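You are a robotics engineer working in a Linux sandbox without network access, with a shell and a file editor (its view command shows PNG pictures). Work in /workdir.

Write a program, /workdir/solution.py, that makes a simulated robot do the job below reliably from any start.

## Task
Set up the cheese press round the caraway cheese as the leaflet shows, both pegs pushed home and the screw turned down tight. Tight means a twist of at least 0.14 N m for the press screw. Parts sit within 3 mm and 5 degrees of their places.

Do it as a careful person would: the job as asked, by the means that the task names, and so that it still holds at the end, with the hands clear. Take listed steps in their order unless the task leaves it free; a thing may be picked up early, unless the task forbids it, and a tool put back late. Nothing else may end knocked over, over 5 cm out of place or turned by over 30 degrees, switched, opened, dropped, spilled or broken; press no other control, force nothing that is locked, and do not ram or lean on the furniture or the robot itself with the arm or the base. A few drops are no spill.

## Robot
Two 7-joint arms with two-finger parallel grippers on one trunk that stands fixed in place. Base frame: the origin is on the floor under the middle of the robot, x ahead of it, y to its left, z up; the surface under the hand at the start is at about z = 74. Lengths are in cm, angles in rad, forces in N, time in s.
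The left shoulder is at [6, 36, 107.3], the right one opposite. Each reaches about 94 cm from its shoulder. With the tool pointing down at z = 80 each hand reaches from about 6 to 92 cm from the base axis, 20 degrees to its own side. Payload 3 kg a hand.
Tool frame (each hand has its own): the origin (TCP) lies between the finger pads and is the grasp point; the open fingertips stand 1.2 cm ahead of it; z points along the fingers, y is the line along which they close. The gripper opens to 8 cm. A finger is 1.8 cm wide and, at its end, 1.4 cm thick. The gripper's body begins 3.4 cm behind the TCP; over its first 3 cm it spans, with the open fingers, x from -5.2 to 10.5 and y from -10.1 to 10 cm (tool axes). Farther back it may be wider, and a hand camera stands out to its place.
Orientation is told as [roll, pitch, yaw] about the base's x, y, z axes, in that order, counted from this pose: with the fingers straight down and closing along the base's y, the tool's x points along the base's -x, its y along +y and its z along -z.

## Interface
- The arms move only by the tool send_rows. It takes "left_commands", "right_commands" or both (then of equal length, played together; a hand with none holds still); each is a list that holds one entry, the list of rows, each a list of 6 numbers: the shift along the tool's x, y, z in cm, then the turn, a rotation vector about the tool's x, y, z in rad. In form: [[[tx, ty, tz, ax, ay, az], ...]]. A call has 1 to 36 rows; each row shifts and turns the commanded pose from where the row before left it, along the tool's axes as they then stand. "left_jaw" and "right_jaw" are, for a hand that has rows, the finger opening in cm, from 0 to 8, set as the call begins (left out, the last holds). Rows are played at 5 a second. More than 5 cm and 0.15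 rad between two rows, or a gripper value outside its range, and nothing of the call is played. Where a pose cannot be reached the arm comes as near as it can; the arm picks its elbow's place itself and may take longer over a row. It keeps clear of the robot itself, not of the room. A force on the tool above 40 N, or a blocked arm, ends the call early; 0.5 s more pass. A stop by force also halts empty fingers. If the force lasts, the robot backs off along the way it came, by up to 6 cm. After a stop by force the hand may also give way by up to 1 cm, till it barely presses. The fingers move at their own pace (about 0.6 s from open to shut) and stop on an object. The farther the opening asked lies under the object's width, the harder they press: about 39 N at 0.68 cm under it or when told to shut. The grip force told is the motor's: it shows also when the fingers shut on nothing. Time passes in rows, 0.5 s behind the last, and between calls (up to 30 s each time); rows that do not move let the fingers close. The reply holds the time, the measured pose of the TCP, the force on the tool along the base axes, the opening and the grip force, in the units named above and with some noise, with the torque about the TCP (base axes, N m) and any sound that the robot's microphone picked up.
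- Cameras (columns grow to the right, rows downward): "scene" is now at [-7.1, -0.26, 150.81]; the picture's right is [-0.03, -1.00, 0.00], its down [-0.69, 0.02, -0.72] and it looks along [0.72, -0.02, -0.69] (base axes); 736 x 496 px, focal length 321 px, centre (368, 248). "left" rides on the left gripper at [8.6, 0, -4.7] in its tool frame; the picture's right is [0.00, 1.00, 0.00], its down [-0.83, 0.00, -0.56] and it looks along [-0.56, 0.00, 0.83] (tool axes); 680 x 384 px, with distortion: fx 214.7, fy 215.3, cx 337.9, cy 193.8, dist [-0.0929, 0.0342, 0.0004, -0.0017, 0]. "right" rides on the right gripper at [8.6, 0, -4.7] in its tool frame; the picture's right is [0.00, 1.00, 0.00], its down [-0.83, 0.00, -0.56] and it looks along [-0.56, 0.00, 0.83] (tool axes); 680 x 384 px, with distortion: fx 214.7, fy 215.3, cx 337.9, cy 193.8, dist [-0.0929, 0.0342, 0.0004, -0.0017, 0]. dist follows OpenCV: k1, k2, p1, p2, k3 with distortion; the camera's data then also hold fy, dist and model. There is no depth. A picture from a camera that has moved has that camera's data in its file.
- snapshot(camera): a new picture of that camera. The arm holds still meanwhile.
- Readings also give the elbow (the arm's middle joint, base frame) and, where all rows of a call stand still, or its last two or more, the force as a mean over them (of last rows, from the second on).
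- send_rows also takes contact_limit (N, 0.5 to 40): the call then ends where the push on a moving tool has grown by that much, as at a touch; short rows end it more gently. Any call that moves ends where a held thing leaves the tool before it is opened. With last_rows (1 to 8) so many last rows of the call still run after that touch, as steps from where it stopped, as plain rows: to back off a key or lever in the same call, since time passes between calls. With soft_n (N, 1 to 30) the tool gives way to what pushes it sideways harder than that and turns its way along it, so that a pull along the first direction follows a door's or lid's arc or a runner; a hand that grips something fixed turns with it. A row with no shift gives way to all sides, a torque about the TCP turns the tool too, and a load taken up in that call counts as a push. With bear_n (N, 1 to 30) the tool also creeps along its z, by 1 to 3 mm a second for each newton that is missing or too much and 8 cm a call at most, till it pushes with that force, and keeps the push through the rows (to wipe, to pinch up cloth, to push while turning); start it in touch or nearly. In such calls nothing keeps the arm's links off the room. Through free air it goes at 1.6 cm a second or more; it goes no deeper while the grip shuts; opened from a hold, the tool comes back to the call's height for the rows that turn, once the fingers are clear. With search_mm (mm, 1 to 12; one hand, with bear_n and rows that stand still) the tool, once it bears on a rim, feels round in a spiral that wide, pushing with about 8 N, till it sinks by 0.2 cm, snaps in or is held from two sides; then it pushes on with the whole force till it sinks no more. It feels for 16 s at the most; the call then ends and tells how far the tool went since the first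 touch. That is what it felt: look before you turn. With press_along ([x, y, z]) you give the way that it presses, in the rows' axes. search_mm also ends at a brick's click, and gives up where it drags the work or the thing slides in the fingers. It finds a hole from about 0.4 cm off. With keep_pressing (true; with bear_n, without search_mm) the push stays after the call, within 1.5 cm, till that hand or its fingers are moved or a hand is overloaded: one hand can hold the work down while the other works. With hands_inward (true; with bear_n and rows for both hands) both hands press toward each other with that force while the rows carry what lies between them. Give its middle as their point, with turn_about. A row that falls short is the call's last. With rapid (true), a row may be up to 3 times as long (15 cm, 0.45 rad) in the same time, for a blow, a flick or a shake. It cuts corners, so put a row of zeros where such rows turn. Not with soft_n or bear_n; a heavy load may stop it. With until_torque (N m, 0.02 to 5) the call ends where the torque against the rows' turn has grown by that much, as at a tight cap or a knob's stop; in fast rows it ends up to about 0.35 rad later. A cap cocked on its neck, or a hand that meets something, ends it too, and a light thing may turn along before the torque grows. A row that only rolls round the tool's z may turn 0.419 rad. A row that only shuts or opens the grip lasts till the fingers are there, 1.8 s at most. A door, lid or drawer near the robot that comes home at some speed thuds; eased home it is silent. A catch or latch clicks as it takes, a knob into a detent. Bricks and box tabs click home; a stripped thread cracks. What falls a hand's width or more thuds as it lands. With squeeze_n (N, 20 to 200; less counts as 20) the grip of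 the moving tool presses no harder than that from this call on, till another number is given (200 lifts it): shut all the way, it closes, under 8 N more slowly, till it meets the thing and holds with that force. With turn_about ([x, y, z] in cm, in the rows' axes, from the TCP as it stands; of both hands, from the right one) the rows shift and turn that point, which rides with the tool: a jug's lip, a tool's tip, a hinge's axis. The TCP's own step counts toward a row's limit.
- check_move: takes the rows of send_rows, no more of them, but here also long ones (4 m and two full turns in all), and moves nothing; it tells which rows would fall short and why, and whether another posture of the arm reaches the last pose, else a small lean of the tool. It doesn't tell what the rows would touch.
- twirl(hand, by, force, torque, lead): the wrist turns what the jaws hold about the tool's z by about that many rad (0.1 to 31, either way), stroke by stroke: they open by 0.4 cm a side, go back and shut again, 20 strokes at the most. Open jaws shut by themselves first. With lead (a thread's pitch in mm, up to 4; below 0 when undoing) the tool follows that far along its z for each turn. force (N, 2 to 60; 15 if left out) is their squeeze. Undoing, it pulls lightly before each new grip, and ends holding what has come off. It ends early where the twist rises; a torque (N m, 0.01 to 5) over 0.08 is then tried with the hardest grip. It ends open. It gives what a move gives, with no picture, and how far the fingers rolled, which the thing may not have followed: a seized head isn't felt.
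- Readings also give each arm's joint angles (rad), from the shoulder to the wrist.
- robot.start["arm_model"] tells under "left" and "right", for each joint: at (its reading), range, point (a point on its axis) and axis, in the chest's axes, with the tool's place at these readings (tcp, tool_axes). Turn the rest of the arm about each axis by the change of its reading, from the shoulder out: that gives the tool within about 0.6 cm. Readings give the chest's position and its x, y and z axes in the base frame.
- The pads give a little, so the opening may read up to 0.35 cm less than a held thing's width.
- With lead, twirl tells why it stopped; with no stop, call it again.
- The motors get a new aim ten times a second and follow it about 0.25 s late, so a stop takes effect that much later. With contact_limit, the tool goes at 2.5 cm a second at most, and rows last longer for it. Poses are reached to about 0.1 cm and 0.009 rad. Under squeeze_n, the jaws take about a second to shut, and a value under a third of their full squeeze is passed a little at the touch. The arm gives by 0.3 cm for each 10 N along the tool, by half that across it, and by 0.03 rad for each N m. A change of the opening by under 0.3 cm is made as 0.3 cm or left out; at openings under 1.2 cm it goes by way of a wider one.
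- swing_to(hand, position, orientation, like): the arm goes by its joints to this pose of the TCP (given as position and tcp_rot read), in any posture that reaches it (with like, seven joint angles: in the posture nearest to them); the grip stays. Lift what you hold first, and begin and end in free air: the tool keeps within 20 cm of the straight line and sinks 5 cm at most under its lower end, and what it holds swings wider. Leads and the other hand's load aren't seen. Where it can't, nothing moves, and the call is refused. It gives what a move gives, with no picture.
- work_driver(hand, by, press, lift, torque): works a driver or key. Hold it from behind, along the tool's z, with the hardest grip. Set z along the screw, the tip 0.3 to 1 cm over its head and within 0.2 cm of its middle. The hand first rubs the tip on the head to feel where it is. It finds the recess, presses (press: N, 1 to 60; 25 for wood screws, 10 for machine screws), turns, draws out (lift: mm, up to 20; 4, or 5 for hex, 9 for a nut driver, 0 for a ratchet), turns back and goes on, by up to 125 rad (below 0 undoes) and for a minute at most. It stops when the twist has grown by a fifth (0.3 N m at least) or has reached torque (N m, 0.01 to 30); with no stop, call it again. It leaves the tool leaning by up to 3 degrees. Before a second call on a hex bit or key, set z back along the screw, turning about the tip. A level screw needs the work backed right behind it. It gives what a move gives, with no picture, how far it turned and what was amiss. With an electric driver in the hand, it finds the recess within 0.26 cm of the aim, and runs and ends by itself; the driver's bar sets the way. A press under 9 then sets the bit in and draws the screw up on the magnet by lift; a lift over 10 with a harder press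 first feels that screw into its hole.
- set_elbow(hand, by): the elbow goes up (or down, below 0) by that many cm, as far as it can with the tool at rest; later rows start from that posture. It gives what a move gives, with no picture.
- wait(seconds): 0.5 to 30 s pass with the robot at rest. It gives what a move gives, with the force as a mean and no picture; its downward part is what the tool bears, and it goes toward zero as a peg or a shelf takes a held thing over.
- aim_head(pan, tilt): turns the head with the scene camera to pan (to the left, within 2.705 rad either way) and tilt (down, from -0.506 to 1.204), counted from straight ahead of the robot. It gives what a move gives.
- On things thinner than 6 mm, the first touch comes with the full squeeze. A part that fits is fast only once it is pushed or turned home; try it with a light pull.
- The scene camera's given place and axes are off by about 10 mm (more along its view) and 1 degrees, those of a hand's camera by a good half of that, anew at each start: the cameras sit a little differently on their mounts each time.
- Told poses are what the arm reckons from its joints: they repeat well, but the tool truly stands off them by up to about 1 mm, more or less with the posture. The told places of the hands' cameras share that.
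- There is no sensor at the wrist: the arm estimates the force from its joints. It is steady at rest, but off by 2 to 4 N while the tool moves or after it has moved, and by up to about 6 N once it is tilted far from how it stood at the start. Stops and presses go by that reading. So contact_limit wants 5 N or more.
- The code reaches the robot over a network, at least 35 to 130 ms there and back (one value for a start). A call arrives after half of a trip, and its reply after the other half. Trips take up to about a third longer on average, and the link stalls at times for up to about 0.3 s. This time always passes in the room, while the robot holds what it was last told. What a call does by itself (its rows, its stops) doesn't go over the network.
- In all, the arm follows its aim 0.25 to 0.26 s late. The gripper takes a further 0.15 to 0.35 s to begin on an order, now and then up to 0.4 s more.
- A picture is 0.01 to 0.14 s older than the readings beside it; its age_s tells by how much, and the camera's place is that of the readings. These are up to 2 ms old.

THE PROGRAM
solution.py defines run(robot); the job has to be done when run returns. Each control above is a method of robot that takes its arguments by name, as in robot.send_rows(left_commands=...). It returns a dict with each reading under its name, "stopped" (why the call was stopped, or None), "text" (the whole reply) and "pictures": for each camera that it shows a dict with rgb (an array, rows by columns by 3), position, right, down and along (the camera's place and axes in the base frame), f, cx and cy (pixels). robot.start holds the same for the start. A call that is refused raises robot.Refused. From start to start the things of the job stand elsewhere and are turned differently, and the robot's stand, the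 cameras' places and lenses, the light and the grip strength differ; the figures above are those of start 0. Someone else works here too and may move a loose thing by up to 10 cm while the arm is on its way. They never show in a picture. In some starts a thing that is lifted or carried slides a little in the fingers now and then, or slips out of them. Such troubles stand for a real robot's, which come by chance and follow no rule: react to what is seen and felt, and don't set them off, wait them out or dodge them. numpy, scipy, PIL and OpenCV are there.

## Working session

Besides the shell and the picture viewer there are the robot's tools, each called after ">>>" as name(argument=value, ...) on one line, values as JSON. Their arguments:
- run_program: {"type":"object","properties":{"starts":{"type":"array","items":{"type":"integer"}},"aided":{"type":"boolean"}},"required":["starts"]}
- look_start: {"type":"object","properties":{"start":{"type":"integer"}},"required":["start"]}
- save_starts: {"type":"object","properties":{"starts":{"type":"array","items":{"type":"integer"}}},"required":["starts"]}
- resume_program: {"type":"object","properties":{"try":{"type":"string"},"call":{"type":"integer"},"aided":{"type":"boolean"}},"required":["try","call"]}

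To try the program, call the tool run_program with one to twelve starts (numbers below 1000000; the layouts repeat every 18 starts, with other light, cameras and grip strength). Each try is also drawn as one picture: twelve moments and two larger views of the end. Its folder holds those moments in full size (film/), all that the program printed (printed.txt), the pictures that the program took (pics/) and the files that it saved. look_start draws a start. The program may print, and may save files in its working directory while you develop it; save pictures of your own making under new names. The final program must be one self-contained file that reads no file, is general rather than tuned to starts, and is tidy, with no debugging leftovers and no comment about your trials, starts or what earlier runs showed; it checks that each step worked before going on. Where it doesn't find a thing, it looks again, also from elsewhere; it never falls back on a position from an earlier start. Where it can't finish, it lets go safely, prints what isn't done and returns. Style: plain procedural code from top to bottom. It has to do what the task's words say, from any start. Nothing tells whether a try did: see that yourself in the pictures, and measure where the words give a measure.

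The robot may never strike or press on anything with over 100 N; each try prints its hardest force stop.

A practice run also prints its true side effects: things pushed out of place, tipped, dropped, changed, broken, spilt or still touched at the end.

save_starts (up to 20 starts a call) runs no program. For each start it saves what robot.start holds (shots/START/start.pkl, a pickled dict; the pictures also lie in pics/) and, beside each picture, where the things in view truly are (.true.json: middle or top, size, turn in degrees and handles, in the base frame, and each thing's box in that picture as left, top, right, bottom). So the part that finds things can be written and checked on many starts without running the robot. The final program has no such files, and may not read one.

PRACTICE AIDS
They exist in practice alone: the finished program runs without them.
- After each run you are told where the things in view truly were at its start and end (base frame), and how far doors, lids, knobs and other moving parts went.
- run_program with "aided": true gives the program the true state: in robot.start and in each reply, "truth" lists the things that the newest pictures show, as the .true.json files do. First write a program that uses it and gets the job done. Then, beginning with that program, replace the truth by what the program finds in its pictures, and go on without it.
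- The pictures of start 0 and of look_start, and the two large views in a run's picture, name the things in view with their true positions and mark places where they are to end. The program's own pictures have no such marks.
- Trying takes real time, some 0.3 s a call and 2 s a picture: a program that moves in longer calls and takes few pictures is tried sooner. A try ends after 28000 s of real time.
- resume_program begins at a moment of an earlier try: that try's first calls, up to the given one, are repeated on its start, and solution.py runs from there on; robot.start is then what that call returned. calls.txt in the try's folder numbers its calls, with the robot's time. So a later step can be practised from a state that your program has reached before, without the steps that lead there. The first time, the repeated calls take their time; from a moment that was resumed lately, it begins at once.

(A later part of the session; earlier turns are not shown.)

```bash
cd /workdir && cat src/50_look.py src/60_handle.py
```

```text
# ---------------------------------------------------------------- getting about and looking

TABLE_TOP = 74.0
SURE = 0.5
ROUND = [(-1.1, 0.5), (0, 0.25), (1.1, 0.5), (0, 0.9)]


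def travel(hand, goal, jaw=None, hold=None):
    """Go up, across and down to the goal, as low as clears everything. The other hand is parked first."""
    other = HANDS[hand == "left"]
    if goal is not PARKED[hand] and norm(tool(other) - PARKED[other]) > 1:
        travel(other, PARKED[other])
    start, width, standing = tool(hand), max(opening(hand), jaw or 0), bodies(hold and hold.thing)

    def clear(T):
        return gap(hand_at(T, width) + ([(hold.thing.kind.shape, T @ hold.pose)] if hold else []), standing) >= 1.5

    for height in np.arange(min(start[2, 3], goal[2, 3]), TABLE_TOP + 45, 1.5):
        up, over = (T if T[2, 3] >= height else within_reach(hand, shift(z=height - T[2, 3]) @ T) for T in (start, goal))
        if all(clear(T) for T in [up, over, *path(hand, up, over, 2.0)]):
            break
    if up is not start:
        go(hand, up, step=2.0)
    go(hand, over, jaw=jaw)
    if abs(arms.reading[hand + "_joint angles"][2]) > 0.5:
        call("set_elbow", hand=hand, by=30)
    if over is not goal:
        go(hand, goal, step=0.5, contact_limit=10)


def snapshot(hand):
    return make_view(hand, call("snapshot", camera=hand)["pictures"][hand])


def look(hand, target, ways, nearest=25):
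    """Pictures of a point. Each way is an angle round it, counted from the arm's side, and a lean from straight above."""
    views = []
    for round_by, lean in ways:
        aim = frame(target) @ turn(Z, heading(target - SHOULDER[hand]) + round_by) @ turn(Y, -lean) @ DOWN
        for back in range(nearest, 45, 2):
            T = within_reach(hand, aim @ turn(Z, np.pi / 2) @ shift(z=-back) @ inv(MOUNT))
            if reach_margin(hand, T) > 0 and gap(hand_at(T, 8), bodies(), 3) >= 3:
                travel(hand, T, jaw=8)
                views.append(snapshot(hand))
                break
    return views


def nearer_hand(point):
    return min(HANDS, key=lambda hand: norm(point - SHOULDER[hand]))


def find_base(views):
    """The base, standing on the work board with its low step toward the robot. Also fits the cameras' mounts."""
    kind, board_top = KINDS["base"], TABLE_TOP + 1.2
    field = colour_field(views, (35, -45, board_top - 0.7), (95, 45, board_top + 6.3))
    found = []
    for guess in guesses(kind, field, [(TABLE, shift(65, 0, board_top + 0.8))], 7):
        middle, yaw = place(guess, kind.middle), np.arctan(np.tan(heading(guess[:3, 0])))
        for x, y in ((0, 0), (2, 0), (-2, 0), (0, 2), (0, -2)):
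            arms.mount = {hand: MOUNT for hand in HANDS}
            T = shift(middle[0] + x, middle[1] + y, board_top) @ turn(Z, yaw) @ shift(*-kind.middle[:2])
            T = fit_pose(BASE, T, views, [(BOARD, T)], (2, 2, 0.5, 0.0005, 0.0005, 0.2),
                         [(14, 3), (8, 3), (3, 3), (0, 2), (0, 2)], mount_spread=0.6)
            found.append(Record(pose=T, mount=arms.mount, support=support(kind, T, views, [(BOARD, T)])))
            if found[-1].support < 0.2 or found[-1].support > 0.75:
                break
    best = best_of(found)
    if best.support < 0.3:
        return False
    arms.mount, world.bench, world.base.pose = best.mount, best.pose, best.pose
    return True


def balance_colours(views):
    for hand in HANDS:
        wood = place(world.base.pose, KINDS["base"].core)
        seen = [sample(view.image, project(view, place(inv(camera(view)), wood))[None])[0][in_sight(view, wood, [])]
                for view in views if view.hand == hand]
        arms.balance[hand] = BASE_COLOUR / np.median(np.vstack(seen), axis=0)
    for view in views:
        view.colours = None


def survey():
    """Find the base from afar, look all over the work board with both hands, and find the parts in those pictures."""
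    views, sides = [], {"left": 1, "right": -1}
    for hand in HANDS:
        go(hand, shift(z=3) @ tool(hand), PARKED[hand], jaw=8)
    for x, y in ((45, 12), (55, 22), (35, 4)):
        for hand in HANDS:
            go(hand, shift(x, y * sides[hand], TABLE_TOP + 30) @ DOWN)
            views.append(snapshot(hand))
            go(hand, PARKED[hand])
        if find_base(views):
            break
    else:
        raise Mishap("the base of the press is not to be seen")
    for hand in HANDS:
        views += look(hand, place(world.bench, (-2, 0, 3)), ROUND[::-1])
        views += look(hand, place(world.bench, (1, 24 * sides[hand], 3)), ROUND[:3], 27)
    if not find_base([view for view in views if norm(camera(view)[1, 3] - world.bench[1, 3]) < 20]):
        raise Mishap("the base of the press is not where it seemed to be")
    balance_colours(views)
    low = world.bench[:3, 3] + (-35, -52, -1.2)
    field, strip = colour_field(views, low, low + (57, 104, 16)), colour_field(views, low, low + (65, 104, 1.2))
    for thing in world.things[1:]:
        result = search(thing.kind, strip if thing.name == "leaflet" else field, views, bodies())
        thing.pose, thing.sure = result.pose, result.support > SURE


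def find(thing):
    """Look for a part anew: round the place where it was last, and then all over the table."""
    places = [place(world.bench, (x, y, 2)) for x in (-20, 4) for y in (-30, 0, 30)]
    if thing.pose is not None:
        last = place(thing.pose, thing.kind.middle)
        places = [last, *sorted(places, key=lambda point: norm(point - last))]
    others = bodies(thing)
    for point in places:
        views = look(nearer_hand(point), point, ROUND)
        field = colour_field(views, (*point[:2] - 20, world.bench[2, 3] - 1.2), (*point[:2] + 20, world.bench[2, 3] + 19))
        found = [search(thing.kind, field, views, others)]
        if thing.pose is not None:
            found.append(polished(thing.kind, thing.pose, views, others))
        best = best_of(found)
        if best.support > 0.3 and norm(place(best.pose, thing.kind.middle) - point) > 5:
            point = place(best.pose, thing.kind.middle)
            best = polished(thing.kind, best.pose, look(nearer_hand(point), point, ROUND), others)
        if best.support > 0.9 * SURE:
            if thing.pose is None or apart(thing.kind, best.pose, thing.pose) > 1:
                thing.failed = []
            thing.pose, thing.sure = best.pose, True
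            return
    raise Mishap(f"the {thing.name} is not to be seen")


# ---------------------------------------------------------------- handling a part

TOUCH = 6.0
HELD_SPREAD = (0.5, 0.05, 0.5, 0.015, 0.2, 0.015)
SLIDES = ([shift(x=a) for a in (-1, -0.4, 0.4, 1)] + [shift(z=a) for a in (-0.4, 0.4, 0.9)]
          + [turn(Y, a) for a in (-0.3, -0.12, 0.12, 0.3)])


def widest_opening(thing, T, width):
    """The opening about a part that leaves the fingers most room."""
    rooms = [min(room_for(thing, T, width + play, 0 * Z), 0.3) for play in PLAYS]
    return width + next(play for play, room in zip(PLAYS, rooms) if room > max(rooms) - 0.03)


def confirm(thing, hand):
    """Measure the part from where the hand is, and make sure that it is still in its place."""
    views, others = [snapshot(hand)], bodies(thing)
    T = fit_pose(thing.kind.shape, thing.pose, views, others, 0.15 * thing.kind.spread, [(6, 3), (2, 3), (0, 2)])
    if support(thing.kind, T, views, others) < 0.6 * SURE or apart(thing.kind, T, thing.pose) > 0.8:
        raise Mishap(f"the {thing.name} is not where it was")
    thing.pose = T


def approach(thing, carry):
    T = thing.pose @ carry.take
    travel(carry.hand, T @ shift(z=-STAND_OFF), widest_opening(thing, T, carry.grip.width))


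def grasp(thing, carry):
    """Take the part as planned, from the end of the approach."""
    hand, width, T = carry.hand, carry.grip.width, thing.pose @ carry.take
    move(hand, T @ shift(z=-3.5), T, step=0.5, contact_limit=TOUCH)
    if norm(tool(hand)[:3, 3] - T[:3, 3]) > 0.35:
        raise Mishap(f"the fingers met something on their way to the {thing.name}")
    set_jaws(hand, 0, squeeze_n=20 if thing.kind.colour == WHITE else 200)
    if abs(opening(hand) - width + 0.1) > 0.5:
        raise Mishap(f"the fingers did not close on the {thing.name}")
    world.hold = Record(hand=hand, thing=thing, pose=inv(carry.grip.pose), width=opening(hand))
    return world.hold


def still_held(hold):
    return opening(hold.hand) > hold.width - 0.7


def measure_hold(hold):
    """See how the part lies in the fingers. The result is the picture."""
    view, kind, others = snapshot(hold.hand), hold.thing.kind, bodies(hold.thing)
    if not still_held(hold):
        raise Mishap(f"the {hold.thing.name} slipped out")

    def fitted(start):
        T = fit_pose(kind.shape, view.tool @ start, [view], others, HELD_SPREAD, [(6, 4), (2, 3), (0, 2)], centre=inv(start))
        return Record(pose=inv(view.tool) @ T, support=evidence(kind, T, [view], others).edges)

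    best = fitted(hold.pose)
    while (other := best_of([fitted(slide @ best.pose) for slide in SLIDES])).support > best.support + 0.04:
        best = other
    if best.support < 0.8 * SURE:
        raise Mishap(f"the {hold.thing.name} can't be made out in the fingers")
    hold.pose = best.pose
    return view


def drift(view, thing, T):
    """The small step from where the press is thought to be to where this picture shows it. The thing is at T."""
    press, others = joined([body(part) for part in press_parts(thing)]), [(BOARD, world.bench), (thing.kind.shape, T)]
    return fit_pose(press, SAME, [view], others, (0.08, 0.08, 0.08, 0.003, 0.003, 0.003), [(2, 3), (0, 2), (0, 2)])


def line_up(hold, goal, way_out):
    """Bring the part exactly before its goal. The result is the tool's pose with the part at the goal."""
    for _ in range(4):
        view = measure_hold(hold)
        T = drift(view, hold.thing, view.tool @ hold.pose) @ goal @ inv(hold.pose)
        ends = hold.thing.kind.shape.corners
        error = norm(place(frame(way_out) @ T @ hold.pose, ends) - place(view.tool @ hold.pose, ends), axis=1).max()
        if error < 0.3:
            break
        go(hold.hand, frame(way_out) @ T, step=0.5, contact_limit=10)
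    return T


def push(hand, T, axis, force=TOUCH):
    """Go along the axis to the pose and a little beyond, till the part bears. The result is how far it stays short."""
    short = (tool(hand) - T)[:3, 3] @ axis
    move(hand, frame((short - 0.2) * axis) @ T, frame(-0.25 * axis) @ T, step=0.25, contact_limit=force)
    return (tool(hand) - T)[:3, 3] @ axis


def insert(hold, goal, way_out):
    """Lower the held part into its seat, aiming anew and feeling for the hole where it catches."""
    hand, axis = hold.hand, unit(way_out)
    travel(hand, frame(way_out) @ goal @ inv(hold.pose), hold=hold)
    for attempt in range(4):
        T = line_up(hold, goal, way_out)
        short = push(hand, T, axis)
        if short > 0.25 and attempt and still_held(hold):
            send(hand, [[0.0] * 6] * 3, bear_n=10, search_mm=3, press_along=(-axis @ T[:3, :3]).tolist())
            T = frame((T - tool(hand))[:3, 3] @ axis * axis) @ tool(hand)
            short = push(hand, T, axis, 10)
        if not still_held(hold):
            raise Mishap(f"the {hold.thing.name} slipped out")
        if short <= 0.25:
            return
        go(hand, frame(way_out - short * axis) @ tool(hand), step=0.5)
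    raise Mishap(f"the {hold.thing.name} does not go in")


def release(hold):
    hand, thing, world.hold = hold.hand, hold.thing, None
    thing.pose = tool(hand) @ hold.pose
    set_jaws(hand, widest_opening(thing, tool(hand), hold.width + 0.1))
    move(hand, tool(hand) @ shift(z=-STAND_OFF), step=0.5, contact_limit=10)
```

```bash
cd /workdir && cat src/70_job.py src/80_screw.py src/90_run.py; cat dev_hooks.py t_plan.py lg.sh
```

```text
# ---------------------------------------------------------------- the leaflet's steps

POINTING_BACK = turn(Y, -np.pi / 2)
HOLE, BORE = (0, 0, 11.38), (0, 0, 1.77)


def make_steps():
    """Each step has a part, its seat in the base's frame, how deep it goes in, and the points that guide it."""
    def step(name, seat, depth, *guides):
        return Record(name=name, seat=seat, depth=depth, guides=guides, thing=None, begun=False)

    left, right = (step("post", shift(0, y, 2.7), 2.5) for y in (8, -8))
    bar = step("crossbar", shift(z=11.8), 3.7, (left, HOLE), (right, HOLE))
    return [step("cup", shift(-6.73, 0, 1.62), 0.5), step("drain board", shift(z=5.2), 0.8), left, right,
            step("cheese", shift(z=6.4), 0.2), step("pressing board", shift(z=9.8), 5.7, (left, HOLE), (right, HOLE)), bar,
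            step("peg", shift(2.6, 8, 14.05) @ POINTING_BACK, 4.4, (left, HOLE)),
            step("peg", shift(2.6, -8, 14.05) @ POINTING_BACK, 4.4, (right, HOLE)),
            step("screw", shift(z=12.2) @ turn(Z, np.pi / 2), 1.4, (bar, BORE))]


def seat_of(step):
    """Where the step's part belongs, given how the parts that guide it stand."""
    base = world.base.pose
    if not step.guides:
        return base @ step.seat
    errors = np.array([place(inv(base) @ guide.thing.pose, point) - place(guide.seat, point) for guide, point in step.guides])
    return base @ shift(*errors.mean(0)[:2]) @ turn(Z, (errors[-1, 0] - errors[0, 0]) / 16) @ step.seat


def misfit(step):
    """How the part lies off its seat: across the way in, along it, and in angle."""
    kind, T = step.thing.kind, inv(seat_of(step)) @ step.thing.pose
    offset = place(T, kind.shape.middle) - min((place(S, kind.shape.middle) for S in kind.turns),
                                               key=lambda p: norm(p - place(T, kind.shape.middle)))
    free = kind.turns is ALL_ROUND or step.name == "screw"
    spin = 0 if free else min(angle_between((T @ S)[:3, 0], X) for S in kind.turns)
    return norm(offset[:2]), offset[2], max(spin, angle_between(T[:3, 2], Z))


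def seated(step):
    if step.thing is None or not step.thing.sure:
        return False
    across, along, angle = misfit(step)
    return (across < 0.25 and abs(along) < (0.2 if step.name == "peg" else 0.27)
            and angle < (0.15 if step.name == "screw" else 0.065))


def inspect(hand, steps):
    """Look at the press from three sides and measure anew the base and the parts of these steps."""
    top = max(place(thing.pose, thing.kind.middle)[2] for thing in press_parts())
    target = np.r_[world.base.pose[:2, 3], top] - X
    ahead = heading(world.base.pose[:3, 0]) - heading(target - SHOULDER[hand])
    views = look(hand, target, [(ahead + a, lean) for a, lean in ((-0.8, 0.7), (0, 1.0), (0.8, 0.7))], 19)

    def measured(thing, T):
        others = bodies(thing)
        T = fit_pose(thing.kind.shape, T, views, others, 0.15 * thing.kind.spread, [(3, 3), (0, 3), (0, 2)])
        return Record(pose=T, support=evidence(thing.kind, T, views, others).edges)

    world.base.pose = measured(world.base, world.base.pose).pose
    for step in steps:
        seat = seat_of(step)
        home = measured(step.thing, seat)
        starts = [step.thing.pose, *(seat @ shift(z=out) for out in np.arange(0.4, step.depth, 0.4))]
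        other = best_of([measured(step.thing, T) for T in starts if home.support < 0.9])
        best = other if other.support > home.support + 0.08 else home
        step.thing.pose, step.thing.sure = best.pose, best.support > 0.9 * SURE


def set_down(hold):
    """Lay a held part on the table."""
    thing, grip = hold.thing, Record(pose=inv(hold.pose), width=hold.width, outline=PALM.corners)
    stops = rest_stops(thing, [grip])
    h = HANDS.index(hold.hand)
    options = sorted(((stop.cost[h, 0, v], stop.tools[0, v]) for stop in stops for v in range(stop.cost.shape[2])),
                     key=lambda option: option[0])
    for cost, T in options:
        if np.isfinite(cost) and room_for(thing, T, hold.width + PLAYS[-1], 2 * Z) > 0.05:
            with suppress(Mishap):
                travel(hold.hand, shift(z=2) @ T, hold=hold)
            break
    move(hold.hand, shift(z=-30) @ tool(hold.hand), step=0.3, contact_limit=TOUCH)
    release(hold)


def recover():
    """After a mishap: put down what is held, and draw back."""
    hold, world.hold = world.hold, None
    if hold and still_held(hold):
        set_down(hold)
    elif hold:
        hold.thing.pose = tool(hold.hand) @ hold.pose
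    for hand in HANDS:
        if gap(hand_at(tool(hand), opening(hand)), bodies()) < 1.5:
            set_jaws(hand, max(opening(hand) + 0.6, 2))
            move(hand, tool(hand) @ shift(z=-4), step=0.5, contact_limit=10)


def plan(thing, way_up, goal, way_out):
    carry = plan_carry(thing, way_up, goal, way_out)
    if carry is None:
        raise Mishap(f"there is no way to grip the {thing.name}")
    return carry


def push_home(step):
    """Straighten a part that stands in its seat, and push it in. The result is the hand that did it."""
    thing, seat = step.thing, seat_of(step)
    along = max(misfit(step)[1], 0)
    thing.pose = seat @ shift(z=along)
    carry = plan(thing, 0 * Z, seat, 0 * Z)
    approach(thing, carry)
    seat = drift(snapshot(carry.hand), thing, thing.pose) @ seat
    thing.pose = seat @ shift(z=along)
    hold = grasp(thing, carry)
    world.hold = None
    push(hold.hand, seat @ carry.take, seat[:3, 2])
    release(hold)
    return hold.hand


def carry_over(step):
    """Take the step's part to its seat, or to a rest on the way there. The result is the hand that did it."""
    thing, seat = step.thing, seat_of(step)
    carry = plan(thing, LIFT, seat, (step.depth + 0.7) * seat[:3, 2])
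    thing.failed.append(carry.grip.pose)
    approach(thing, carry)
    confirm(thing, carry.hand)
    hold, step.begun = grasp(thing, carry), False
    go(hold.hand, frame(LIFT) @ tool(hold.hand), step=0.7)
    measure_hold(hold)
    insert(hold, carry.goal, carry.way_out)
    release(hold)
    thing.failed.pop()
    step.begun, thing.sure = carry.final, False
    return hold.hand


def complete(step):
    """Do one step of the leaflet, unless it is done."""
    if step.thing is None:
        spare = [thing for thing in world.things if thing.name == step.name
                 and not any(thing is other.thing for other in world.steps)]
        step.thing = max(spare, key=lambda thing: -np.inf if thing.pose is None else thing.pose[1, 3])
    for _ in range(9):
        try:
            if not step.thing.sure:
                find(step.thing)
            if seated(step):
                step.begun = True
                return
            across, along, angle = misfit(step)
            started = across < 0.3 and angle < 0.15 and -0.3 < along < step.depth - 0.3
            hand = push_home(step) if started else carry_over(step)
            if step.begun:
                inspect(hand, [step])
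        except Mishap as mishap:
            print(f"{step.name}: {mishap}")
            step.thing.sure = False
            recover()
    raise Mishap(f"the {step.name} could not be fitted")


# ---------------------------------------------------------------- turning the screw

HANDLE_GRIP, HANDLE_CLEAR, MOST_SPIN = shift(z=4.7) @ DOWN, 6.2, 2.6
PITCH, THREAD_ANGLE, LAST_BIT = 0.2, 12 * np.pi, 0.5
TIGHT_TWIST, FRAME_GIVE = 0.55, 0.08


def wrist_twist(hand):
    return arms.reading[hand + "_wrist_torque"][2]


def roll(hand, angle, row, **options):
    count = int(np.ceil(abs(angle) / row))
    return send(hand, [[0, 0, 0, 0, 0, angle / count]] * count, **options)


def spin_room(hand):
    """How far the wrist can still roll, back and on."""
    return spin_of(hand, tool(hand)) - MID_SPIN[hand] + np.array([-MOST_SPIN, MOST_SPIN])


def handle_pose(step, hand, direction):
    """Of the two grips on the screw's handle, the one that leaves the wrist more room to turn it."""
    options = [seat_of(step) @ S @ HANDLE_GRIP for S in HALF_TURN]
    return max((T for T in options if abs(spin_of(hand, T) - MID_SPIN[hand]) < MOST_SPIN),
               key=lambda T: np.sign(direction) * spin_of(hand, T))


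def over_screw(step, hand, direction):
    travel(hand, handle_pose(step, hand, direction) @ shift(z=-STAND_OFF), HANDLE_CLEAR)
    return drift(snapshot(hand), step.thing, step.thing.pose)


def take_handle(hand, T, depth):
    """Grip the handle and bear down on it: otherwise the posts rock, and that shakes the pegs out."""
    back = spin_of(hand, tool(hand)) - spin_of(hand, T)
    if abs(back) > 0.2:
        roll(hand, back, 0.35)
    go(hand, T, step=0.5, contact_limit=10)
    set_jaws(hand, 0, squeeze_n=200)
    if abs(opening(hand) - 1.3) > 0.4:
        raise Mishap("the fingers did not close on the screw's handle")
    spin = spin_of(hand, tool(hand))
    send(hand, [[0, 0, depth / 3, 0, 0, 0]] * 3)
    return spin


def leave_handle(step, hand, spin):
    """Let go, and note how far the screw has gone since the wrist stood at this spin."""
    turned = spin - spin_of(hand, tool(hand))
    step.seat = step.seat @ shift(z=-turned * PITCH / (2 * np.pi)) @ turn(Z, -turned)
    step.thing.pose, step.angle_left = seat_of(step), step.angle_left - turned
    set_jaws(hand, HANDLE_CLEAR)


def wind(step, hand):
    """Turn the screw, stroke by stroke, till only the last bit is left. The result is the wrist's twist after each."""
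    aim, twists, stopped = over_screw(step, hand, step.angle_left - LAST_BIT), [], False
    while abs(angle := step.angle_left - LAST_BIT) > 0.1 and not stopped:
        spin = take_handle(hand, aim @ handle_pose(step, hand, angle), 0.5)
        stroke = np.clip(angle, *np.clip(spin_room(hand), -np.pi, np.pi))
        stopped = roll(hand, stroke, abs(stroke) / 9.5, until_torque=0.8)["stopped"]
        twists.append(wrist_twist(hand))
        leave_handle(step, hand, spin)
    move(hand, tool(hand) @ shift(z=-STAND_OFF), step=0.5, contact_limit=10)
    return twists


def nip_up(step, hand, idle):
    """Turn the screw in small steps till the wrist's twist is well over the idle one. True if it came to that.

    The frame twists with it, and is eased back before the fingers open."""
    aim, tight = over_screw(step, hand, 1), False
    for _ in range(4):
        spin = take_handle(hand, aim @ handle_pose(step, hand, 1), 1.0)
        while not tight and spin_room(hand)[1] > 0:
            roll(hand, 0.02, 0.01)
            tight = wrist_twist(hand) - idle > TIGHT_TWIST or opening(hand) > 1.6
        DBG('tight')
        roll(hand, -FRAME_GIVE, 0.01)
        send(hand, [[0, 0, -0.1, 0, 0, 0]] * 5)
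        DBG('eased')
        leave_handle(step, hand, spin)
        DBG('open')
        if tight:
            step.angle_left = 0.0
            break
    move(hand, tool(hand) @ shift(z=-STAND_OFF), step=0.5, contact_limit=10)
    return tight


def tighten(step):
    """Run the screw down, see to the pegs, and tighten it; slacken it again if a peg has moved. True if it is tight."""
    pegs = [other for other in world.steps if other.name == "peg"]
    hand = max(HANDS, key=lambda hand: stretch_left(hand, seat_of(step) @ HANDLE_GRIP))
    step.angle_left, idle, tight = THREAD_ANGLE, [], False
    for _ in range(5):
        try:
            tight = False
            idle += wind(step, hand)
            inspect(hand, [*pegs, step])
            high = misfit(step)[1]
            if step.thing.sure and high > 0.3:
                step.seat = step.seat @ shift(z=high)
                step.angle_left += np.pi * int(2 * high / PITCH - 1)
                raise Mishap("the thread has not taken")
            for peg in pegs:
                complete(peg)
            tight = nip_up(step, hand, np.median(idle))
            inspect(hand, world.steps)
            if tight and all(seated(peg) for peg in pegs):
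                break
        except Mishap as mishap:
            print(f"screw: {mishap}")
            recover()
    for peg in pegs:
        complete(peg)
    return tight


def run(robot):
    arms.robot, arms.reading = robot, robot.start
    arms.balance = {hand: 1.0 for hand in HANDS}
    arms.mount = {hand: MOUNT for hand in HANDS}
    world.things = [Record(name=name, kind=KINDS[name], pose=None, sure=False, failed=[])
                    for name in ("base", "leaflet", "pressing board", "crossbar", "drain board", "cheese",
                                 "post", "post", "cup", "screw", "peg", "peg")]
    world.base, world.steps, world.bench, world.hold = world.things[0], make_steps(), None, None
    tight = False
    try:
        survey()
        for step in world.steps:
            complete(step)
        tight = tighten(world.steps[-1])
    except Mishap as mishap:
        print(f"Giving up: {mishap}.")
    if world.bench is not None:
        recover()
        for hand in HANDS:
            with suppress(Mishap):
                travel(hand, PARKED[hand])
    undone = [f"{step.name} not in place" for step in world.steps if not seated(step)] + ["screw not tight"] * (not tight)
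    print("Not done: " + ", ".join(undone) + "." if undone else "The press is set up and tight.")


# ======== development only ========
import pickle, time as _time, traceback as _tb
_LOG = open('log.txt', 'w'); _REC = []; _N = [0]; _TRUTH = {}
def dbg(*a): print(_N[0], f"{arms.reading['time_s']:.0f}s", *a, file=_LOG, flush=True)
def _r(v, n=2): return np.round(np.asarray(v, float), n).tolist()
_call = call
def call(control, **a):
    r = _call(control, **a); _N[0] += 1
    e = {k: v for k, v in r.items() if k not in ('pictures', 'arm_model')}
    if control == 'snapshot':
        p = dict(r['pictures'][a['camera']]); p['png'] = cv2.imencode('.png', p.pop('rgb'))[1]; e['pic'] = p
        e['state'] = _state()
    _REC.append(dict(n=_N[0], control=control, args=a, reply=e))
    if r.get('stopped'): dbg('   stopped:', r['stopped'][:90])
    if 'sound' in r.get('text', '').lower() or 'thud' in r.get('text', ''): dbg('   text:', [l for l in r['text'].split('\n') if 'ound' in l or 'thud' in l])
    if control == 'snapshot':
        for t in r.get('truth') or []:
            if 'tilt' in t:
                old = _TRUTH.setdefault(t['name'], [])
                now = (*t['centre'], t['yaw'], t['tilt'])
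                if not any(norm(np.subtract(now[:3], o[:3])) < 0.15 and abs(now[3] - o[3]) < 2 and abs(now[4] - o[4]) < 2 for o in old):
                    if len(old) >= (2 if 'peg' in t['name'] or 'post' in t['name'] else 1) and world.base.pose is not None:
                        dbg('   truth', t['name'], _r(np.subtract(now[:3], world.bench[:3, 3])), now[3:])
                    old.append(now)
    return r
def _state():
    h = world.hold
    return dict(mount=dict(arms.mount), balance=dict(arms.balance), bench=world.bench, reading={k: v for k, v in arms.reading.items() if k not in ('pictures', 'arm_model')},
                things=[(t.name, t.pose, t.sure, None) for t in world.things], steps=[(s.thing and [t is s.thing for t in world.things].index(True), s.begun, s.seat) for s in world.steps],
                hold=h and dict(hand=h.hand, i=[t is h.thing for t in world.things].index(True), pose=h.pose, width=h.width))
def _wrap(name, after=None, before=None):
    f = globals()[name]
    def g(*a, **k):
        b = before(*a, **k) if before else None
        r = f(*a, **k)
        if after: after(r, b, *a, **k)
        return r
    globals()[name] = g
_S = [None]
_wrap('evidence', lambda r, b, *a: _S.__setitem__(0, (r.edges, r.colour)))
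_wrap('survey', lambda r, b: dbg('survey', _r(world.bench[:3, 3]), [(t.name[:5], t.sure) for t in world.things[1:] if not t.sure]))
_wrap('find', lambda r, b, t: dbg('found', t.name, _r(place(inv(world.bench) @ t.pose, t.kind.middle)), _r(t.pose[:3, 2])))
_wrap('plan_carry', lambda r, b, t, *a: dbg('PLAN', t.name, r and [(c.hand, round(float(c.cost), 1), _r(c.grip.width), round(float(np.degrees(np.arccos(-(c.goal @ c.grip.pose)[2, 2]))))) for c in r.route]))
_wrap('confirm', lambda r, b, t, h: dbg(' confirm', _r(_S[0]), _r(untwist(inv(b @ frame(t.kind.middle)) @ t.pose @ frame(t.kind.middle)))), lambda t, h: t.pose)
_wrap('grasp', lambda r, b, t, c: dbg(' picked', r.width, c.grip.width, _r(untwist(inv(t.pose @ c.take) @ tool(r.hand)))))
def _held(r, b, h):
    dbg(' held', _r(evidence(h.thing.kind, r.tool @ h.pose, [r], bodies(h.thing)).edges), _r(untwist(h.pose @ inv(b))))
_wrap('measure_hold', _held, lambda h: h.pose)
_wrap('drift', lambda r, b, v, t, T: dbg(' drift', _r(place(r, T[:3, 3]) - T[:3, 3]), _r(untwist(r)[3:], 3)))
_wrap('push', lambda r, b, h, T, *a: dbg(' push short', round(r, 2), _r((tool(h) - T)[:3, 3]), _r(arms.reading[h + '_force'], 0)))
_wrap('inspect', lambda r, b, h, steps: dbg(' inspect', *[f"{s.name[:3]}{'' if s.thing.sure else '?'}{_r(misfit(s))}".replace(' ', '').replace('0.', '.') for s in steps]))
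_wrap('recover', None, lambda: 'Mishap' in _tb.format_exc() and dbg('RECOVER', _tb.format_exc().strip().split('\n')[-1].split(': ', 1)[-1]))
def _restore(st):
    arms.mount = dict(st['mount']); arms.balance = dict(st['balance']); world.bench = st['bench']
    for t, (n, T, s, u) in zip(world.things, st['things']): t.pose, t.sure = T, s
    if 'steps' in st:
        for s, (i, b, seat) in zip(world.steps, st['steps']): s.thing, s.begun, s.seat = i and world.things[i], b, seat
    else:
        for s in world.steps:
            c = [world.things[i] for i in st['fitted'] if world.things[i].name == s.name and norm(place(inv(world.base.pose) @ world.things[i].pose, world.things[i].kind.shape.middle) - place(s.seat, world.things[i].kind.shape.middle)) < 5]
            if c: s.thing, s.begun = c[0], True; s.thing.pose = world.base.pose @ s.seat
_run = run
def run(robot):
    t0 = _time.time()
    try: _run(robot)
    except BaseException: dbg(_tb.format_exc()); raise
    finally:
        dbg('end', round(_time.time() - t0), 's real'); pickle.dump(_REC, open('rec.pkl', 'wb'))
def DBG(tag):
    if not arms.robot.start.get('truth'): return
    r = _call("snapshot", camera="scene"); _N[0] += 1
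    B = np.round(world.bench[:3, 3] * [1, 1, 0]) + [0, 0, 75.2]
    T = sorted([t for t in r['truth'] if any(n in t['name'] for n in ('peg', 'bar', 'post', 'screw'))], key=lambda t: (t['name'], -t['centre'][1]))
    try: dbg(tag, 'bar %d pegs %.1f %d %.1f %d posts %d %d scr %d' % (T[0]['yaw'], T[1]['centre'][0] - B[0], T[1]['yaw'], T[2]['centre'][0] - B[0], T[2]['yaw'], T[3]['tilt'], T[4]['tilt'], T[5]['yaw']), *[arms.reading[h + '_wrist_torque'][2] for h in HANDS])
    except Exception: dbg(tag, len(T))
_wrap('wind', lambda r, b, s, h: dbg(' wind', h, len(r), _r(np.median(r)) if r else None, _r(s.angle_left)))
_wrap('leave_handle', None, lambda s, h, spin: s.angle_left < 0.7 and dbg(' leave', _r(s.angle_left - spin + spin_of(h, tool(h)), 3)))
exec(open('lib.py').read())
C=pickle.load(open('v/cal.pkl','rb'))
PG=turn(Y,-np.pi/2)
ST=[('cup',shift(-6.72,0,1.6),.5),('drain board',shift(0,0,5.2),.8),('post',shift(0,8,2.7),2.5),('post',shift(0,-8,2.7),2.5),('cheese',shift(0,0,6.4),.5),('pressing board',shift(0,0,9.8),5.7),('crossbar',shift(0,0,11.8),3.7),('peg',shift(2.6,8,14.07)@PG,4.4),('peg',shift(2.6,-8,14.07)@PG,4.4),('screw',shift(0,0,12.2)@turn(Z,np.pi/2),1.4)]
for s in map(int,sys.argv[1:]):
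    B,_=C[s]; B=frame(B[:3,3]); world.bench=B; world.things=[Record(name=k,kind=KINDS[k],pose=T,failed=[]) for k,T in [('base',B)]+pickle.load(open(f'v/res{s}.pkl','rb'))]
    done=[]; o=[]; t0=time.time()
    for k,G,d in ST:
        G=B@G; th=min([t for t in world.things if t.name==k and id(t) not in done],key=lambda t:norm(t.pose[:3,3]-G[:3,3])); done.append(id(th))
        p=plan_carry(th,LIFT,G,G[:3,2]*(d+.8))
        if p is None: o.append(k+' NONE')
        else:
            tl=lambda T:np.degrees(np.arccos(-T[2,2]))
            o.append(k[:4]+' '+'>'.join(f"{c.hand[0]}{c.cost:.1f}w{c.grip.width:.0f}t{tl(c.goal@c.grip.pose):.0f}" for c in p.route))
        th.pose=G
    print(s,B[:2,3].round().astype(int),'|'.join(o),f'{time.time()-t0:.0f}s',flush=True)
#!/bin/bash
# compact log: ./lg.sh RUN [grep pattern]
for d in runs/$1*; do echo "== $d"; grep -E "${2:-.}" $d/log.txt | grep -v 'jar\|switch' | cut -d' ' -f1,3- | sed -E 's/-0\.0([],)])/0\1/g; s/([^0-9])0\.0([],)])/\10\2/g; s/([^0-9])0\./\1./g; s/, /,/g; s/ +/ /g; s/stopped: stopped in/stop/; s/: the force on the tool changed.*//' | cut -c1-${3:-170}; done
```

```bash
cd /workdir && cat src/20_models.py src/30_vision.py src/35_search.py
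```

```text
def rounded(radius, height, edge):
    return [(radius - edge, 0), (radius - 0.3 * edge, 0.3 * edge), (radius, edge), (radius, height - edge),
            (radius - 0.3 * edge, height - 0.3 * edge), (radius - edge, height)]


# Tool frame. A finger's pad lies in y = 0.
FINGER = make_shape([box(-0.95, 0.95, 0, 1.45, -1.0, 1.2),
                     np.vstack([oblong(1.0, 0.7, -0.8, 0, 0.8), oblong(1.2, 1.0, -2.6, 0, 1.7),
                                oblong(1.2, 1.3, -3.5, 0, 1.5)])])
PALM = make_shape([box(-2.1, 2.1, -10.2, 10.2, -10, -3.4), box(-5.3, -2, -1.9, 1.9, -9.3, -5.3),
                   prism([(7.6, -6.3), (9.8, -5.0), (11.2, -6.9), (8.9, -8.4)], 1.6),
                   prism([(2, -10.5), (2, -9.3), (8, -6.8), (8.5, -7.8)], 0.7),
                   box(-5, 5, -5, 5, -24, -10)], spacing=0.5)

# Each part's frame has its origin at its lower end; the part goes into its seat along -z.
BASE = make_shape([box(-3.6, 3.58, -11, 11, 0, 5.19), box(-9.79, -3.6, -11, 11, 0, 1.56),
                   *[lathe([(0.35, 5.19), (0.35, 5.75), (0.15, 6.0)], 0, y) for y in (5.2, -5.2)]],
                  [(oblong(0.73, 0.96, 5.19, 0, y), Z) for y in (8, -8)]
                  + [(circle(r, 2.08, -6.73), Z) for r in (2.33, 2.77)])
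CUP = make_shape([lathe([(2.13, 0), (2.51, 3.03)])])
DRAIN = make_shape([box(-2.89, 2.89, -6.2, 6.2, 0, 1.17), box(-4.98, -2.89, -0.99, 0.99, 0, 0.93)],
                   [(circle(0.46, 1.17, 0, y), Z) for y in (5.2, -5.2)])
POST = make_shape([box(-0.63, 0.63, -0.87, 0.87, 0, 2.5), box(-1.17, 1.17, -1.17, 1.17, 2.5, 9.1),
                   box(-0.63, 0.63, -0.87, 0.87, 9.1, 12.78)],
                  [(circle(0.43, s * 0.63, 0, 11.38)[:, [2, 0, 1]], s * X) for s in (1, -1)])
CHEESE = make_shape([np.vstack([lathe(rounded(1.3, 3.4, 0.52), s * x, y)
                                for s in (1, -1) for x, y in ((1.55, 3.4), (0.165, -3.4))])])
LID = make_shape([box(-2.89, 2.89, -10.4, 10.4, 0, 1.17)], [(oblong(1.34, 1.34, 1.17, 0, y), Z) for y in (8, -8)])
BAR = make_shape([box(-1.79, 1.79, -10.4, 10.4, 0, 1.77)],
                 [(oblong(0.74, 0.98, 1.77, 0, y), Z) for y in (8, -8)] + [(circle(0.81, 1.77), Z)])
PEG = make_shape([lathe([(0.17, 0), (0.37, 0.5), (0.37, 4.42)]), lathe([(0.695, 4.42), (0.695, 5.85), (0.55, 6)])])
SCREW = make_shape([lathe([(0.45, 0), (0.7, 0.3), (0.7, 2.6)]), lathe([(1.17, 2.6), (1.17, 3.2)]),
                    np.vstack([box(-2.45, 2.45, -0.46, 0.46, 3.44, 4.96), box(-2.21, 2.21, -0.7, 0.7, 3.44, 4.96),
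                               box(-2.21, 2.21, -0.46, 0.46, 3.2, 5.2)])])

# The work board with its rack, and the table, in the frame of the base that is held on it.
BOARD = make_shape([box(-15, 13, -35, 35, -1.2, 0), box(6, 10, -32.5, -14, 0, 2.6),
                    box(-10.8, 4.6, -12, 12, 0, 0.7)], spacing=0.5)
TABLE = make_shape([box(-45, 30, -60, 60, -9, -1.2)], spacing=50)
LEAFLET = make_shape([np.vstack([oblong(10, 21, 0, 10), oblong(3.3, 21, 26.5, 16.7)])], spacing=0.5)


# ---------------------------------------------------------------- pictures and edges


def make_view(hand, picture):
    image = cv2.GaussianBlur(picture["rgb"].astype(np.float32), (0, 0), 0.7)
    return Record(hand=hand, tool=tool(hand), fingers=fingers_at(tool(hand), opening(hand)), image=image,
                  focal=np.array([picture["f"], picture["fy"]]), centre=np.array([picture["cx"], picture["cy"]]),
                  dist=picture["dist"], colours=None)


def camera(view):
    return view.tool @ arms.mount[view.hand]


def project(view, points):
    """Pixels of points given in the camera's own frame."""
    x, y = np.clip(points[:, :2] / np.maximum(points[:, 2:], 1e-3), -4, 4).T
    k1, k2, p1, p2, k3 = view.dist
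    r2 = x * x + y * y
    gain = 1 + r2 * (k1 + r2 * (k2 + r2 * k3))
    return view.centre + view.focal * np.c_[x * gain + 2 * p1 * x * y + p2 * (r2 + 2 * x * x),
                                            y * gain + p1 * (r2 + 2 * y * y) + 2 * p2 * x * y]


def in_picture(view, pixels):
    return np.all((pixels > 3) & (pixels < np.array(view.image.shape[1::-1]) - 4), axis=1)


def hidden(eye, points, bodies, slack):
    """Which points lie behind or inside one of the bodies, each a (shape, pose) shrunk by slack."""
    covered = np.zeros(len(points), bool)
    for shape, T in bodies:
        local = place(inv(T), points)
        rays = place(inv(T), eye) - local
        nearest = np.clip(((shape.middle - local) * rays).sum(1) / (rays * rays).sum(1), 0, 1)
        near = np.flatnonzero(norm(local + nearest[:, None] * rays - shape.middle, axis=1) < shape.radius - slack)
        for planes in shape.planes if len(near) else ():
            depth = local[near] @ planes[:, :3].T + planes[:, 3] + slack
            rate = rays[near] @ planes[:, :3].T + 1e-9
            enter = np.where(rate < 0, -depth / rate, 0).max(1, initial=0)
            leave = np.where(rate > 0, -depth / rate, 1).min(1, initial=1)
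            covered[near] |= enter < leave
    return covered


def in_sight(view, points, bodies):
    """Which points are in the picture with neither the fingers nor one of the bodies before them."""
    T = camera(view)
    local = place(inv(T), points)
    seen = in_picture(view, project(view, local)) & (local[:, 2] > 2)
    seen[seen] = ~(hidden(T[:3, 3], points[seen], bodies, 0.04) | hidden(T[:3, 3], points[seen], view.fingers, -0.15))
    return seen


def sample(image, pixels):
    pixels = pixels.astype(np.float32)
    return cv2.remap(image, pixels[..., 0], pixels[..., 1], cv2.INTER_LINEAR, borderMode=cv2.BORDER_REPLICATE)


def match_edges(view, shape, T, others, sweep, reach):
    """Pair the visible edge samples with edges in the picture: shifted by up to sweep pixels as a whole,
    and then by up to reach pixels each."""
    to_camera = inv(camera(view)) @ T
    sight = unit(inv(to_camera)[:3, 3] - shape.points)
    f1, f2 = (shape.n1 * sight).sum(1), (shape.n2 * sight).sum(1)
    index = np.flatnonzero(np.where(shape.sharp, np.maximum(f1, f2) > 0.3, f1 * f2 < 0))
    index = index[in_sight(view, place(T, shape.points[index]), [(shape, T), *others])]
    if len(index) < 5:
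        return None
    points = shape.points[index]
    pixels = project(view, place(to_camera, points))
    along = project(view, place(to_camera, points + shape.along[index])) - pixels
    length = np.minimum(norm(along, axis=1), 4)
    along = unit(along)
    normals = along[:, ::-1] * [1, -1]

    offsets = np.arange(-sweep - reach - 1.5, sweep + reach + 1.6, 0.5)
    line = pixels[:, None] + offsets[:, None] * normals[:, None]
    profile = sum(sample(view.image, line + k * along[:, None]) for k in (-1, 0, 1)) / 3
    slope = norm(profile[:, 2:] - profile[:, :-2], axis=2)
    rows, offsets = np.arange(len(points)), offsets[1:-1]

    shifts = np.mgrid[-sweep:sweep + 1, -sweep:sweep + 1].reshape(2, -1).T
    shifts = shifts[norm(shifts, axis=1) <= sweep]
    votes = np.sqrt(slope)[rows, np.round(2 * (shifts @ normals.T - offsets[0])).astype(int)] @ length
    expected = normals @ shifts[np.argmax(votes * (1 - 0.1 * norm(shifts, axis=1) / (sweep + 1)))]

    away = (offsets[1:-1] - expected[:, None]) / reach
    peak = (slope[:, 1:-1] >= slope[:, :-2]) & (slope[:, 1:-1] >= slope[:, 2:]) & (np.abs(away) <= 1)
    merit = peak * np.sqrt(slope[:, 1:-1]) * np.exp(-0.8 * away ** 2)
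    best = merit.argmax(1) + 1
    before, top, after = slope[rows, best - 1], slope[rows, best], slope[rows, best + 1]
    offset = offsets[best] + 0.25 * np.clip((before - after) / np.minimum(before - 2 * top + after, -1e-6), -2, 2)
    return Record(view=view, points=points, normals=normals, found=pixels + offset[:, None] * normals, offset=offset,
                  length=length, strength=np.clip((top - 3) / 12, 0, 1) * (merit.max(1) > 0),
                  blur=np.maximum(1, 14 / place(to_camera, points)[:, 2]))


def fit_pose(shape, T, views, others, spread, stages, mount_spread=0.0, centre=None):
    """The pose near T that suits the edges in the views. With a mount_spread the cameras' mounts are fitted too.

    The spread tells how far the pose may be off along and about the axes of centre, a frame that rides on the shape."""
    centre = frame(shape.middle) if centre is None else centre
    prior = [T @ centre, MOUNT, MOUNT] if mount_spread else [T @ centre]
    stiffness = np.r_[np.asarray(spread, float), np.tile(mount_spread * np.repeat([1, 0.02], 3), len(prior) - 1)] ** -2.0
    for sweep, reach in stages:
        matches = [m for m in (match_edges(v, shape, T, others, sweep, reach) for v in views) if m]
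        for scale in (sweep + reach, reach, reach / 2, reach / 3):
            now = [T @ centre, *(arms.mount[hand] for hand in HANDS)]
            H = np.diag(stiffness)
            g = stiffness * np.concatenate([untwist(inv(a) @ b) for a, b in zip(prior, now)])
            for m in matches:
                to_camera = inv(camera(m.view)) @ T
                local = place(to_camera, m.points)
                pixels = project(m.view, local)
                misfit = ((pixels - m.found) * m.normals).sum(1)
                rate = np.array([((project(m.view, local + 1e-3 * e) - pixels) * m.normals).sum(1)
                                 for e in (X, Y, Z)]).T / 1e-3
                own = rate @ (to_camera @ centre)[:3, :3]
                J = np.hstack([own, np.cross(place(inv(centre), m.points), own)]
                              + [np.c_[-rate, np.cross(rate, local)] * (hand == m.view.hand)
                                 for hand in HANDS[:len(prior) - 1]])
                weight = 0.05 * m.strength * m.length / (1 + (misfit / scale) ** 2)
                H += J.T @ (J * weight[:, None])
                g += J.T @ (weight * misfit)
            step = -np.linalg.solve(H, g).reshape(-1, 6)
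            T = T @ centre @ twist(step[0]) @ inv(centre)
            for hand, d in zip(HANDS, step[1:]):
                arms.mount[hand] = arms.mount[hand] @ twist(d)
    return T


# ---------------------------------------------------------------- colours and the search for parts


def tones(rgb):
    return np.log(np.asarray(rgb, np.float32) + 8) @ np.array([[20, 0, 0.8], [-20, -20, 0.8], [0, 20, 0.8]], np.float32)


def colours(view):
    """For each pixel, how surely it is wood, white or red, and whether it is clear of the fingers."""
    if view.colours is None:
        pixels = tones(view.image * arms.balance[view.hand])
        apart = np.dstack([np.min([((pixels - t) ** 2).sum(2) for t in tones(group)], axis=0) for group in PALETTE])
        share = np.exp(apart.min(2, keepdims=True) - apart)
        view.colours = np.dstack([share[..., :3] / share.sum(2, keepdims=True), np.ones_like(share[..., 0])])
        for shape, T in view.fingers:
            outline = cv2.convexHull(project(view, place(inv(camera(view)) @ T, shape.corners)).astype(np.int32))
            cv2.fillConvexPoly(view.colours, outline, (0, 0, 0, 0))
    return view.colours


def colour_field(views, low, high):
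    """For each cell of the space between low and high, the share of the views that see each colour there."""
    cells = np.mgrid[tuple(slice(a, b, CELL) for a, b in zip(low, high))].astype(np.float32)
    points = cells.reshape(3, -1).T
    total = np.zeros((len(points), 4), np.float32)
    for view in views:
        local = place(inv(camera(view)), points)
        pixels = project(view, local)
        seen = np.flatnonzero(in_picture(view, pixels) & (local[:, 2] > 2))
        u, v = (pixels[seen] + 0.5).astype(int).T
        total[seen] += colours(view)[v, u] * (30 / norm(local[seen], axis=1, keepdims=True)) ** 4
    share = total[:, :3] / (total[:, 3:] + 0.03)
    return Record(low=np.array(low), points=points, share=share, size=cells.shape[1:])


def guesses(kind, field, others, count):
    """Poses at which the kind's shape fills a patch of its colour, found by random search and hill climbing."""
    share = field.share[:, kind.colour] ** 2
    unclaimed, seeds = share.copy(), np.flatnonzero(share > 0.1)
    unclaimed[seeds[within(field.points[seeds], [body for body in others if body[0] is not BOARD], 0.3)]] = 0
    chance = unclaimed[seeds] ** 2 * within(field.points[seeds] - 1.8 * Z, others, 0)
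    if not chance.any():
        return []
    random = np.random.default_rng(1)

    def read(values, probes, R, t, beyond):
        cells = (t[:, None] + (probes - kind.middle) @ R.transpose(0, 2, 1) - field.low) / CELL
        return map_coordinates(values.reshape(field.size), cells.reshape(-1, 3).T, order=1,
                               mode=beyond).reshape(len(t), -1)

    def score(R, t):
        sideways = (1 - (R[:, 2] @ kind.outward.T) ** 2) ** 2
        return (read(unclaimed, kind.core, R, t, "constant").mean(1)
                - 0.7 * np.average(read(share, kind.halo, R, t, "nearest"), 1, sideways))

    def shaken(R, spread):
        return Rotation.from_rotvec(random.normal(size=(len(R), 3)) * spread).as_matrix() @ R

    rests = np.array([rest[:3, :3] for rest in kind.rests])
    R = shaken(rests[random.integers(len(rests), size=10000)], [0, 0, 9])
    core = (kind.core - kind.middle) @ R.transpose(0, 2, 1)
    low_points = core[np.arange(len(R)), (core[..., 2] + 1.5 * random.normal(size=core.shape[:2])).argmin(1)]
    t = field.points[random.choice(seeds, len(R), p=chance / chance.sum())] - low_points
    order = np.argsort(-score(R, t))
    best = order[np.sort(np.unique(np.round(t[order] / 1.5), axis=0, return_index=True)[1])][:150]
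    R, t = R[best], t[best]
    value = score(R, t)
    for stride in np.geomspace(0.9, 0.1, 120):
        new_R = shaken(R, stride / kind.shape.radius * np.array([kind.sway, kind.sway, 1.5]))
        new_t = t + stride * random.normal(size=t.shape) * 0.6
        new_value = score(new_R, new_t)
        better = new_value > value
        R[better], t[better], value[better] = new_R[better], new_t[better], new_value[better]
    found = []
    for i in np.argsort(-value):
        T = frame(t[i], R[i]) @ frame(-kind.middle)
        crowded = sum(norm(place(U, kind.middle) - t[i]) < 4 for U in found) >= 3
        if value[i] > 0.4 * value.max() and not crowded and all(apart(kind, T, U) > 1.2 for U in found):
            found.append(T)
    return found[:count]


def apart(kind, T, U):
    """How far the corners of a part lie apart at two poses, at most."""
    corners = kind.shape.corners
    return min(norm(place(T @ S, corners) - place(U, corners), axis=1).max() for S in kind.turns)


def evidence(kind, T, views, others):
    """How many pixels of a part's edges the views should show, the share that they do show, and how its colour suits."""
    agreed = seen = coloured = 0.0
    core = place(T, kind.core)
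    for view in views:
        match = match_edges(view, kind.shape, T, others, 0, 2.5)
        inside = core[in_sight(view, core, others)]
        if match and len(inside):
            u, v = (project(view, place(inv(camera(view)), inside)) + 0.5).astype(int).T
            seen += match.length.sum()
            agreed += match.length @ (match.strength * np.exp(-0.5 * (match.offset / match.blur) ** 2))
            coloured += match.length.sum() * colours(view)[v, u, kind.colour].mean()
    return Record(seen=seen, edges=agreed / max(seen, 1), colour=coloured / max(seen, 1))


def support(kind, T, views, others):
    """How well the views bear out a part at this pose, from 0 to 1."""
    if within(place(T, kind.core), [body for body in others if body[0] is not BOARD], 0).mean() > 0.5:
        return 0.0
    found = evidence(kind, T, views, others)
    return found.edges * found.colour


def nearest_views(views, point, count=6):
    return sorted(views, key=lambda view: norm(camera(view)[:3, 3] - point))[:count]


def tried(kind, T, views, others):
    near = nearest_views(views, place(T, kind.middle))
    T = fit_pose(kind.shape, T, near, others, kind.spread, [(6, 3), (2, 3), (0, 2)])
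    return Record(pose=T, support=support(kind, T, near, others))


def best_of(results):
    return max(results, key=lambda result: result.support, default=Record(pose=None, support=0.0))


def polished(kind, T, views, others):
    """Fit from this pose, and from those that are easily taken for it, till nothing better turns up."""
    best, before = tried(kind, T, views, others), -1
    while best.support > before + 0.03:
        before = best.support
        starts = [best.pose @ like for like in kind.likes] + [shift(z=z) @ best.pose for z in (-1.3, -0.6, 0.6)]
        best = best_of([best] + [tried(kind, T, views, others) for T in starts])
    return best


def search(kind, field, views, others):
    """The best supported pose of a part of this kind."""
    found = [tried(kind, T, views, others) for T in guesses(kind, field, others, 7)]
    found.sort(key=lambda result: -result.support)
    return best_of([polished(kind, result.pose, views, others) for result in found[:3]
                    if result.support > 0.6 * found[0].support])
```

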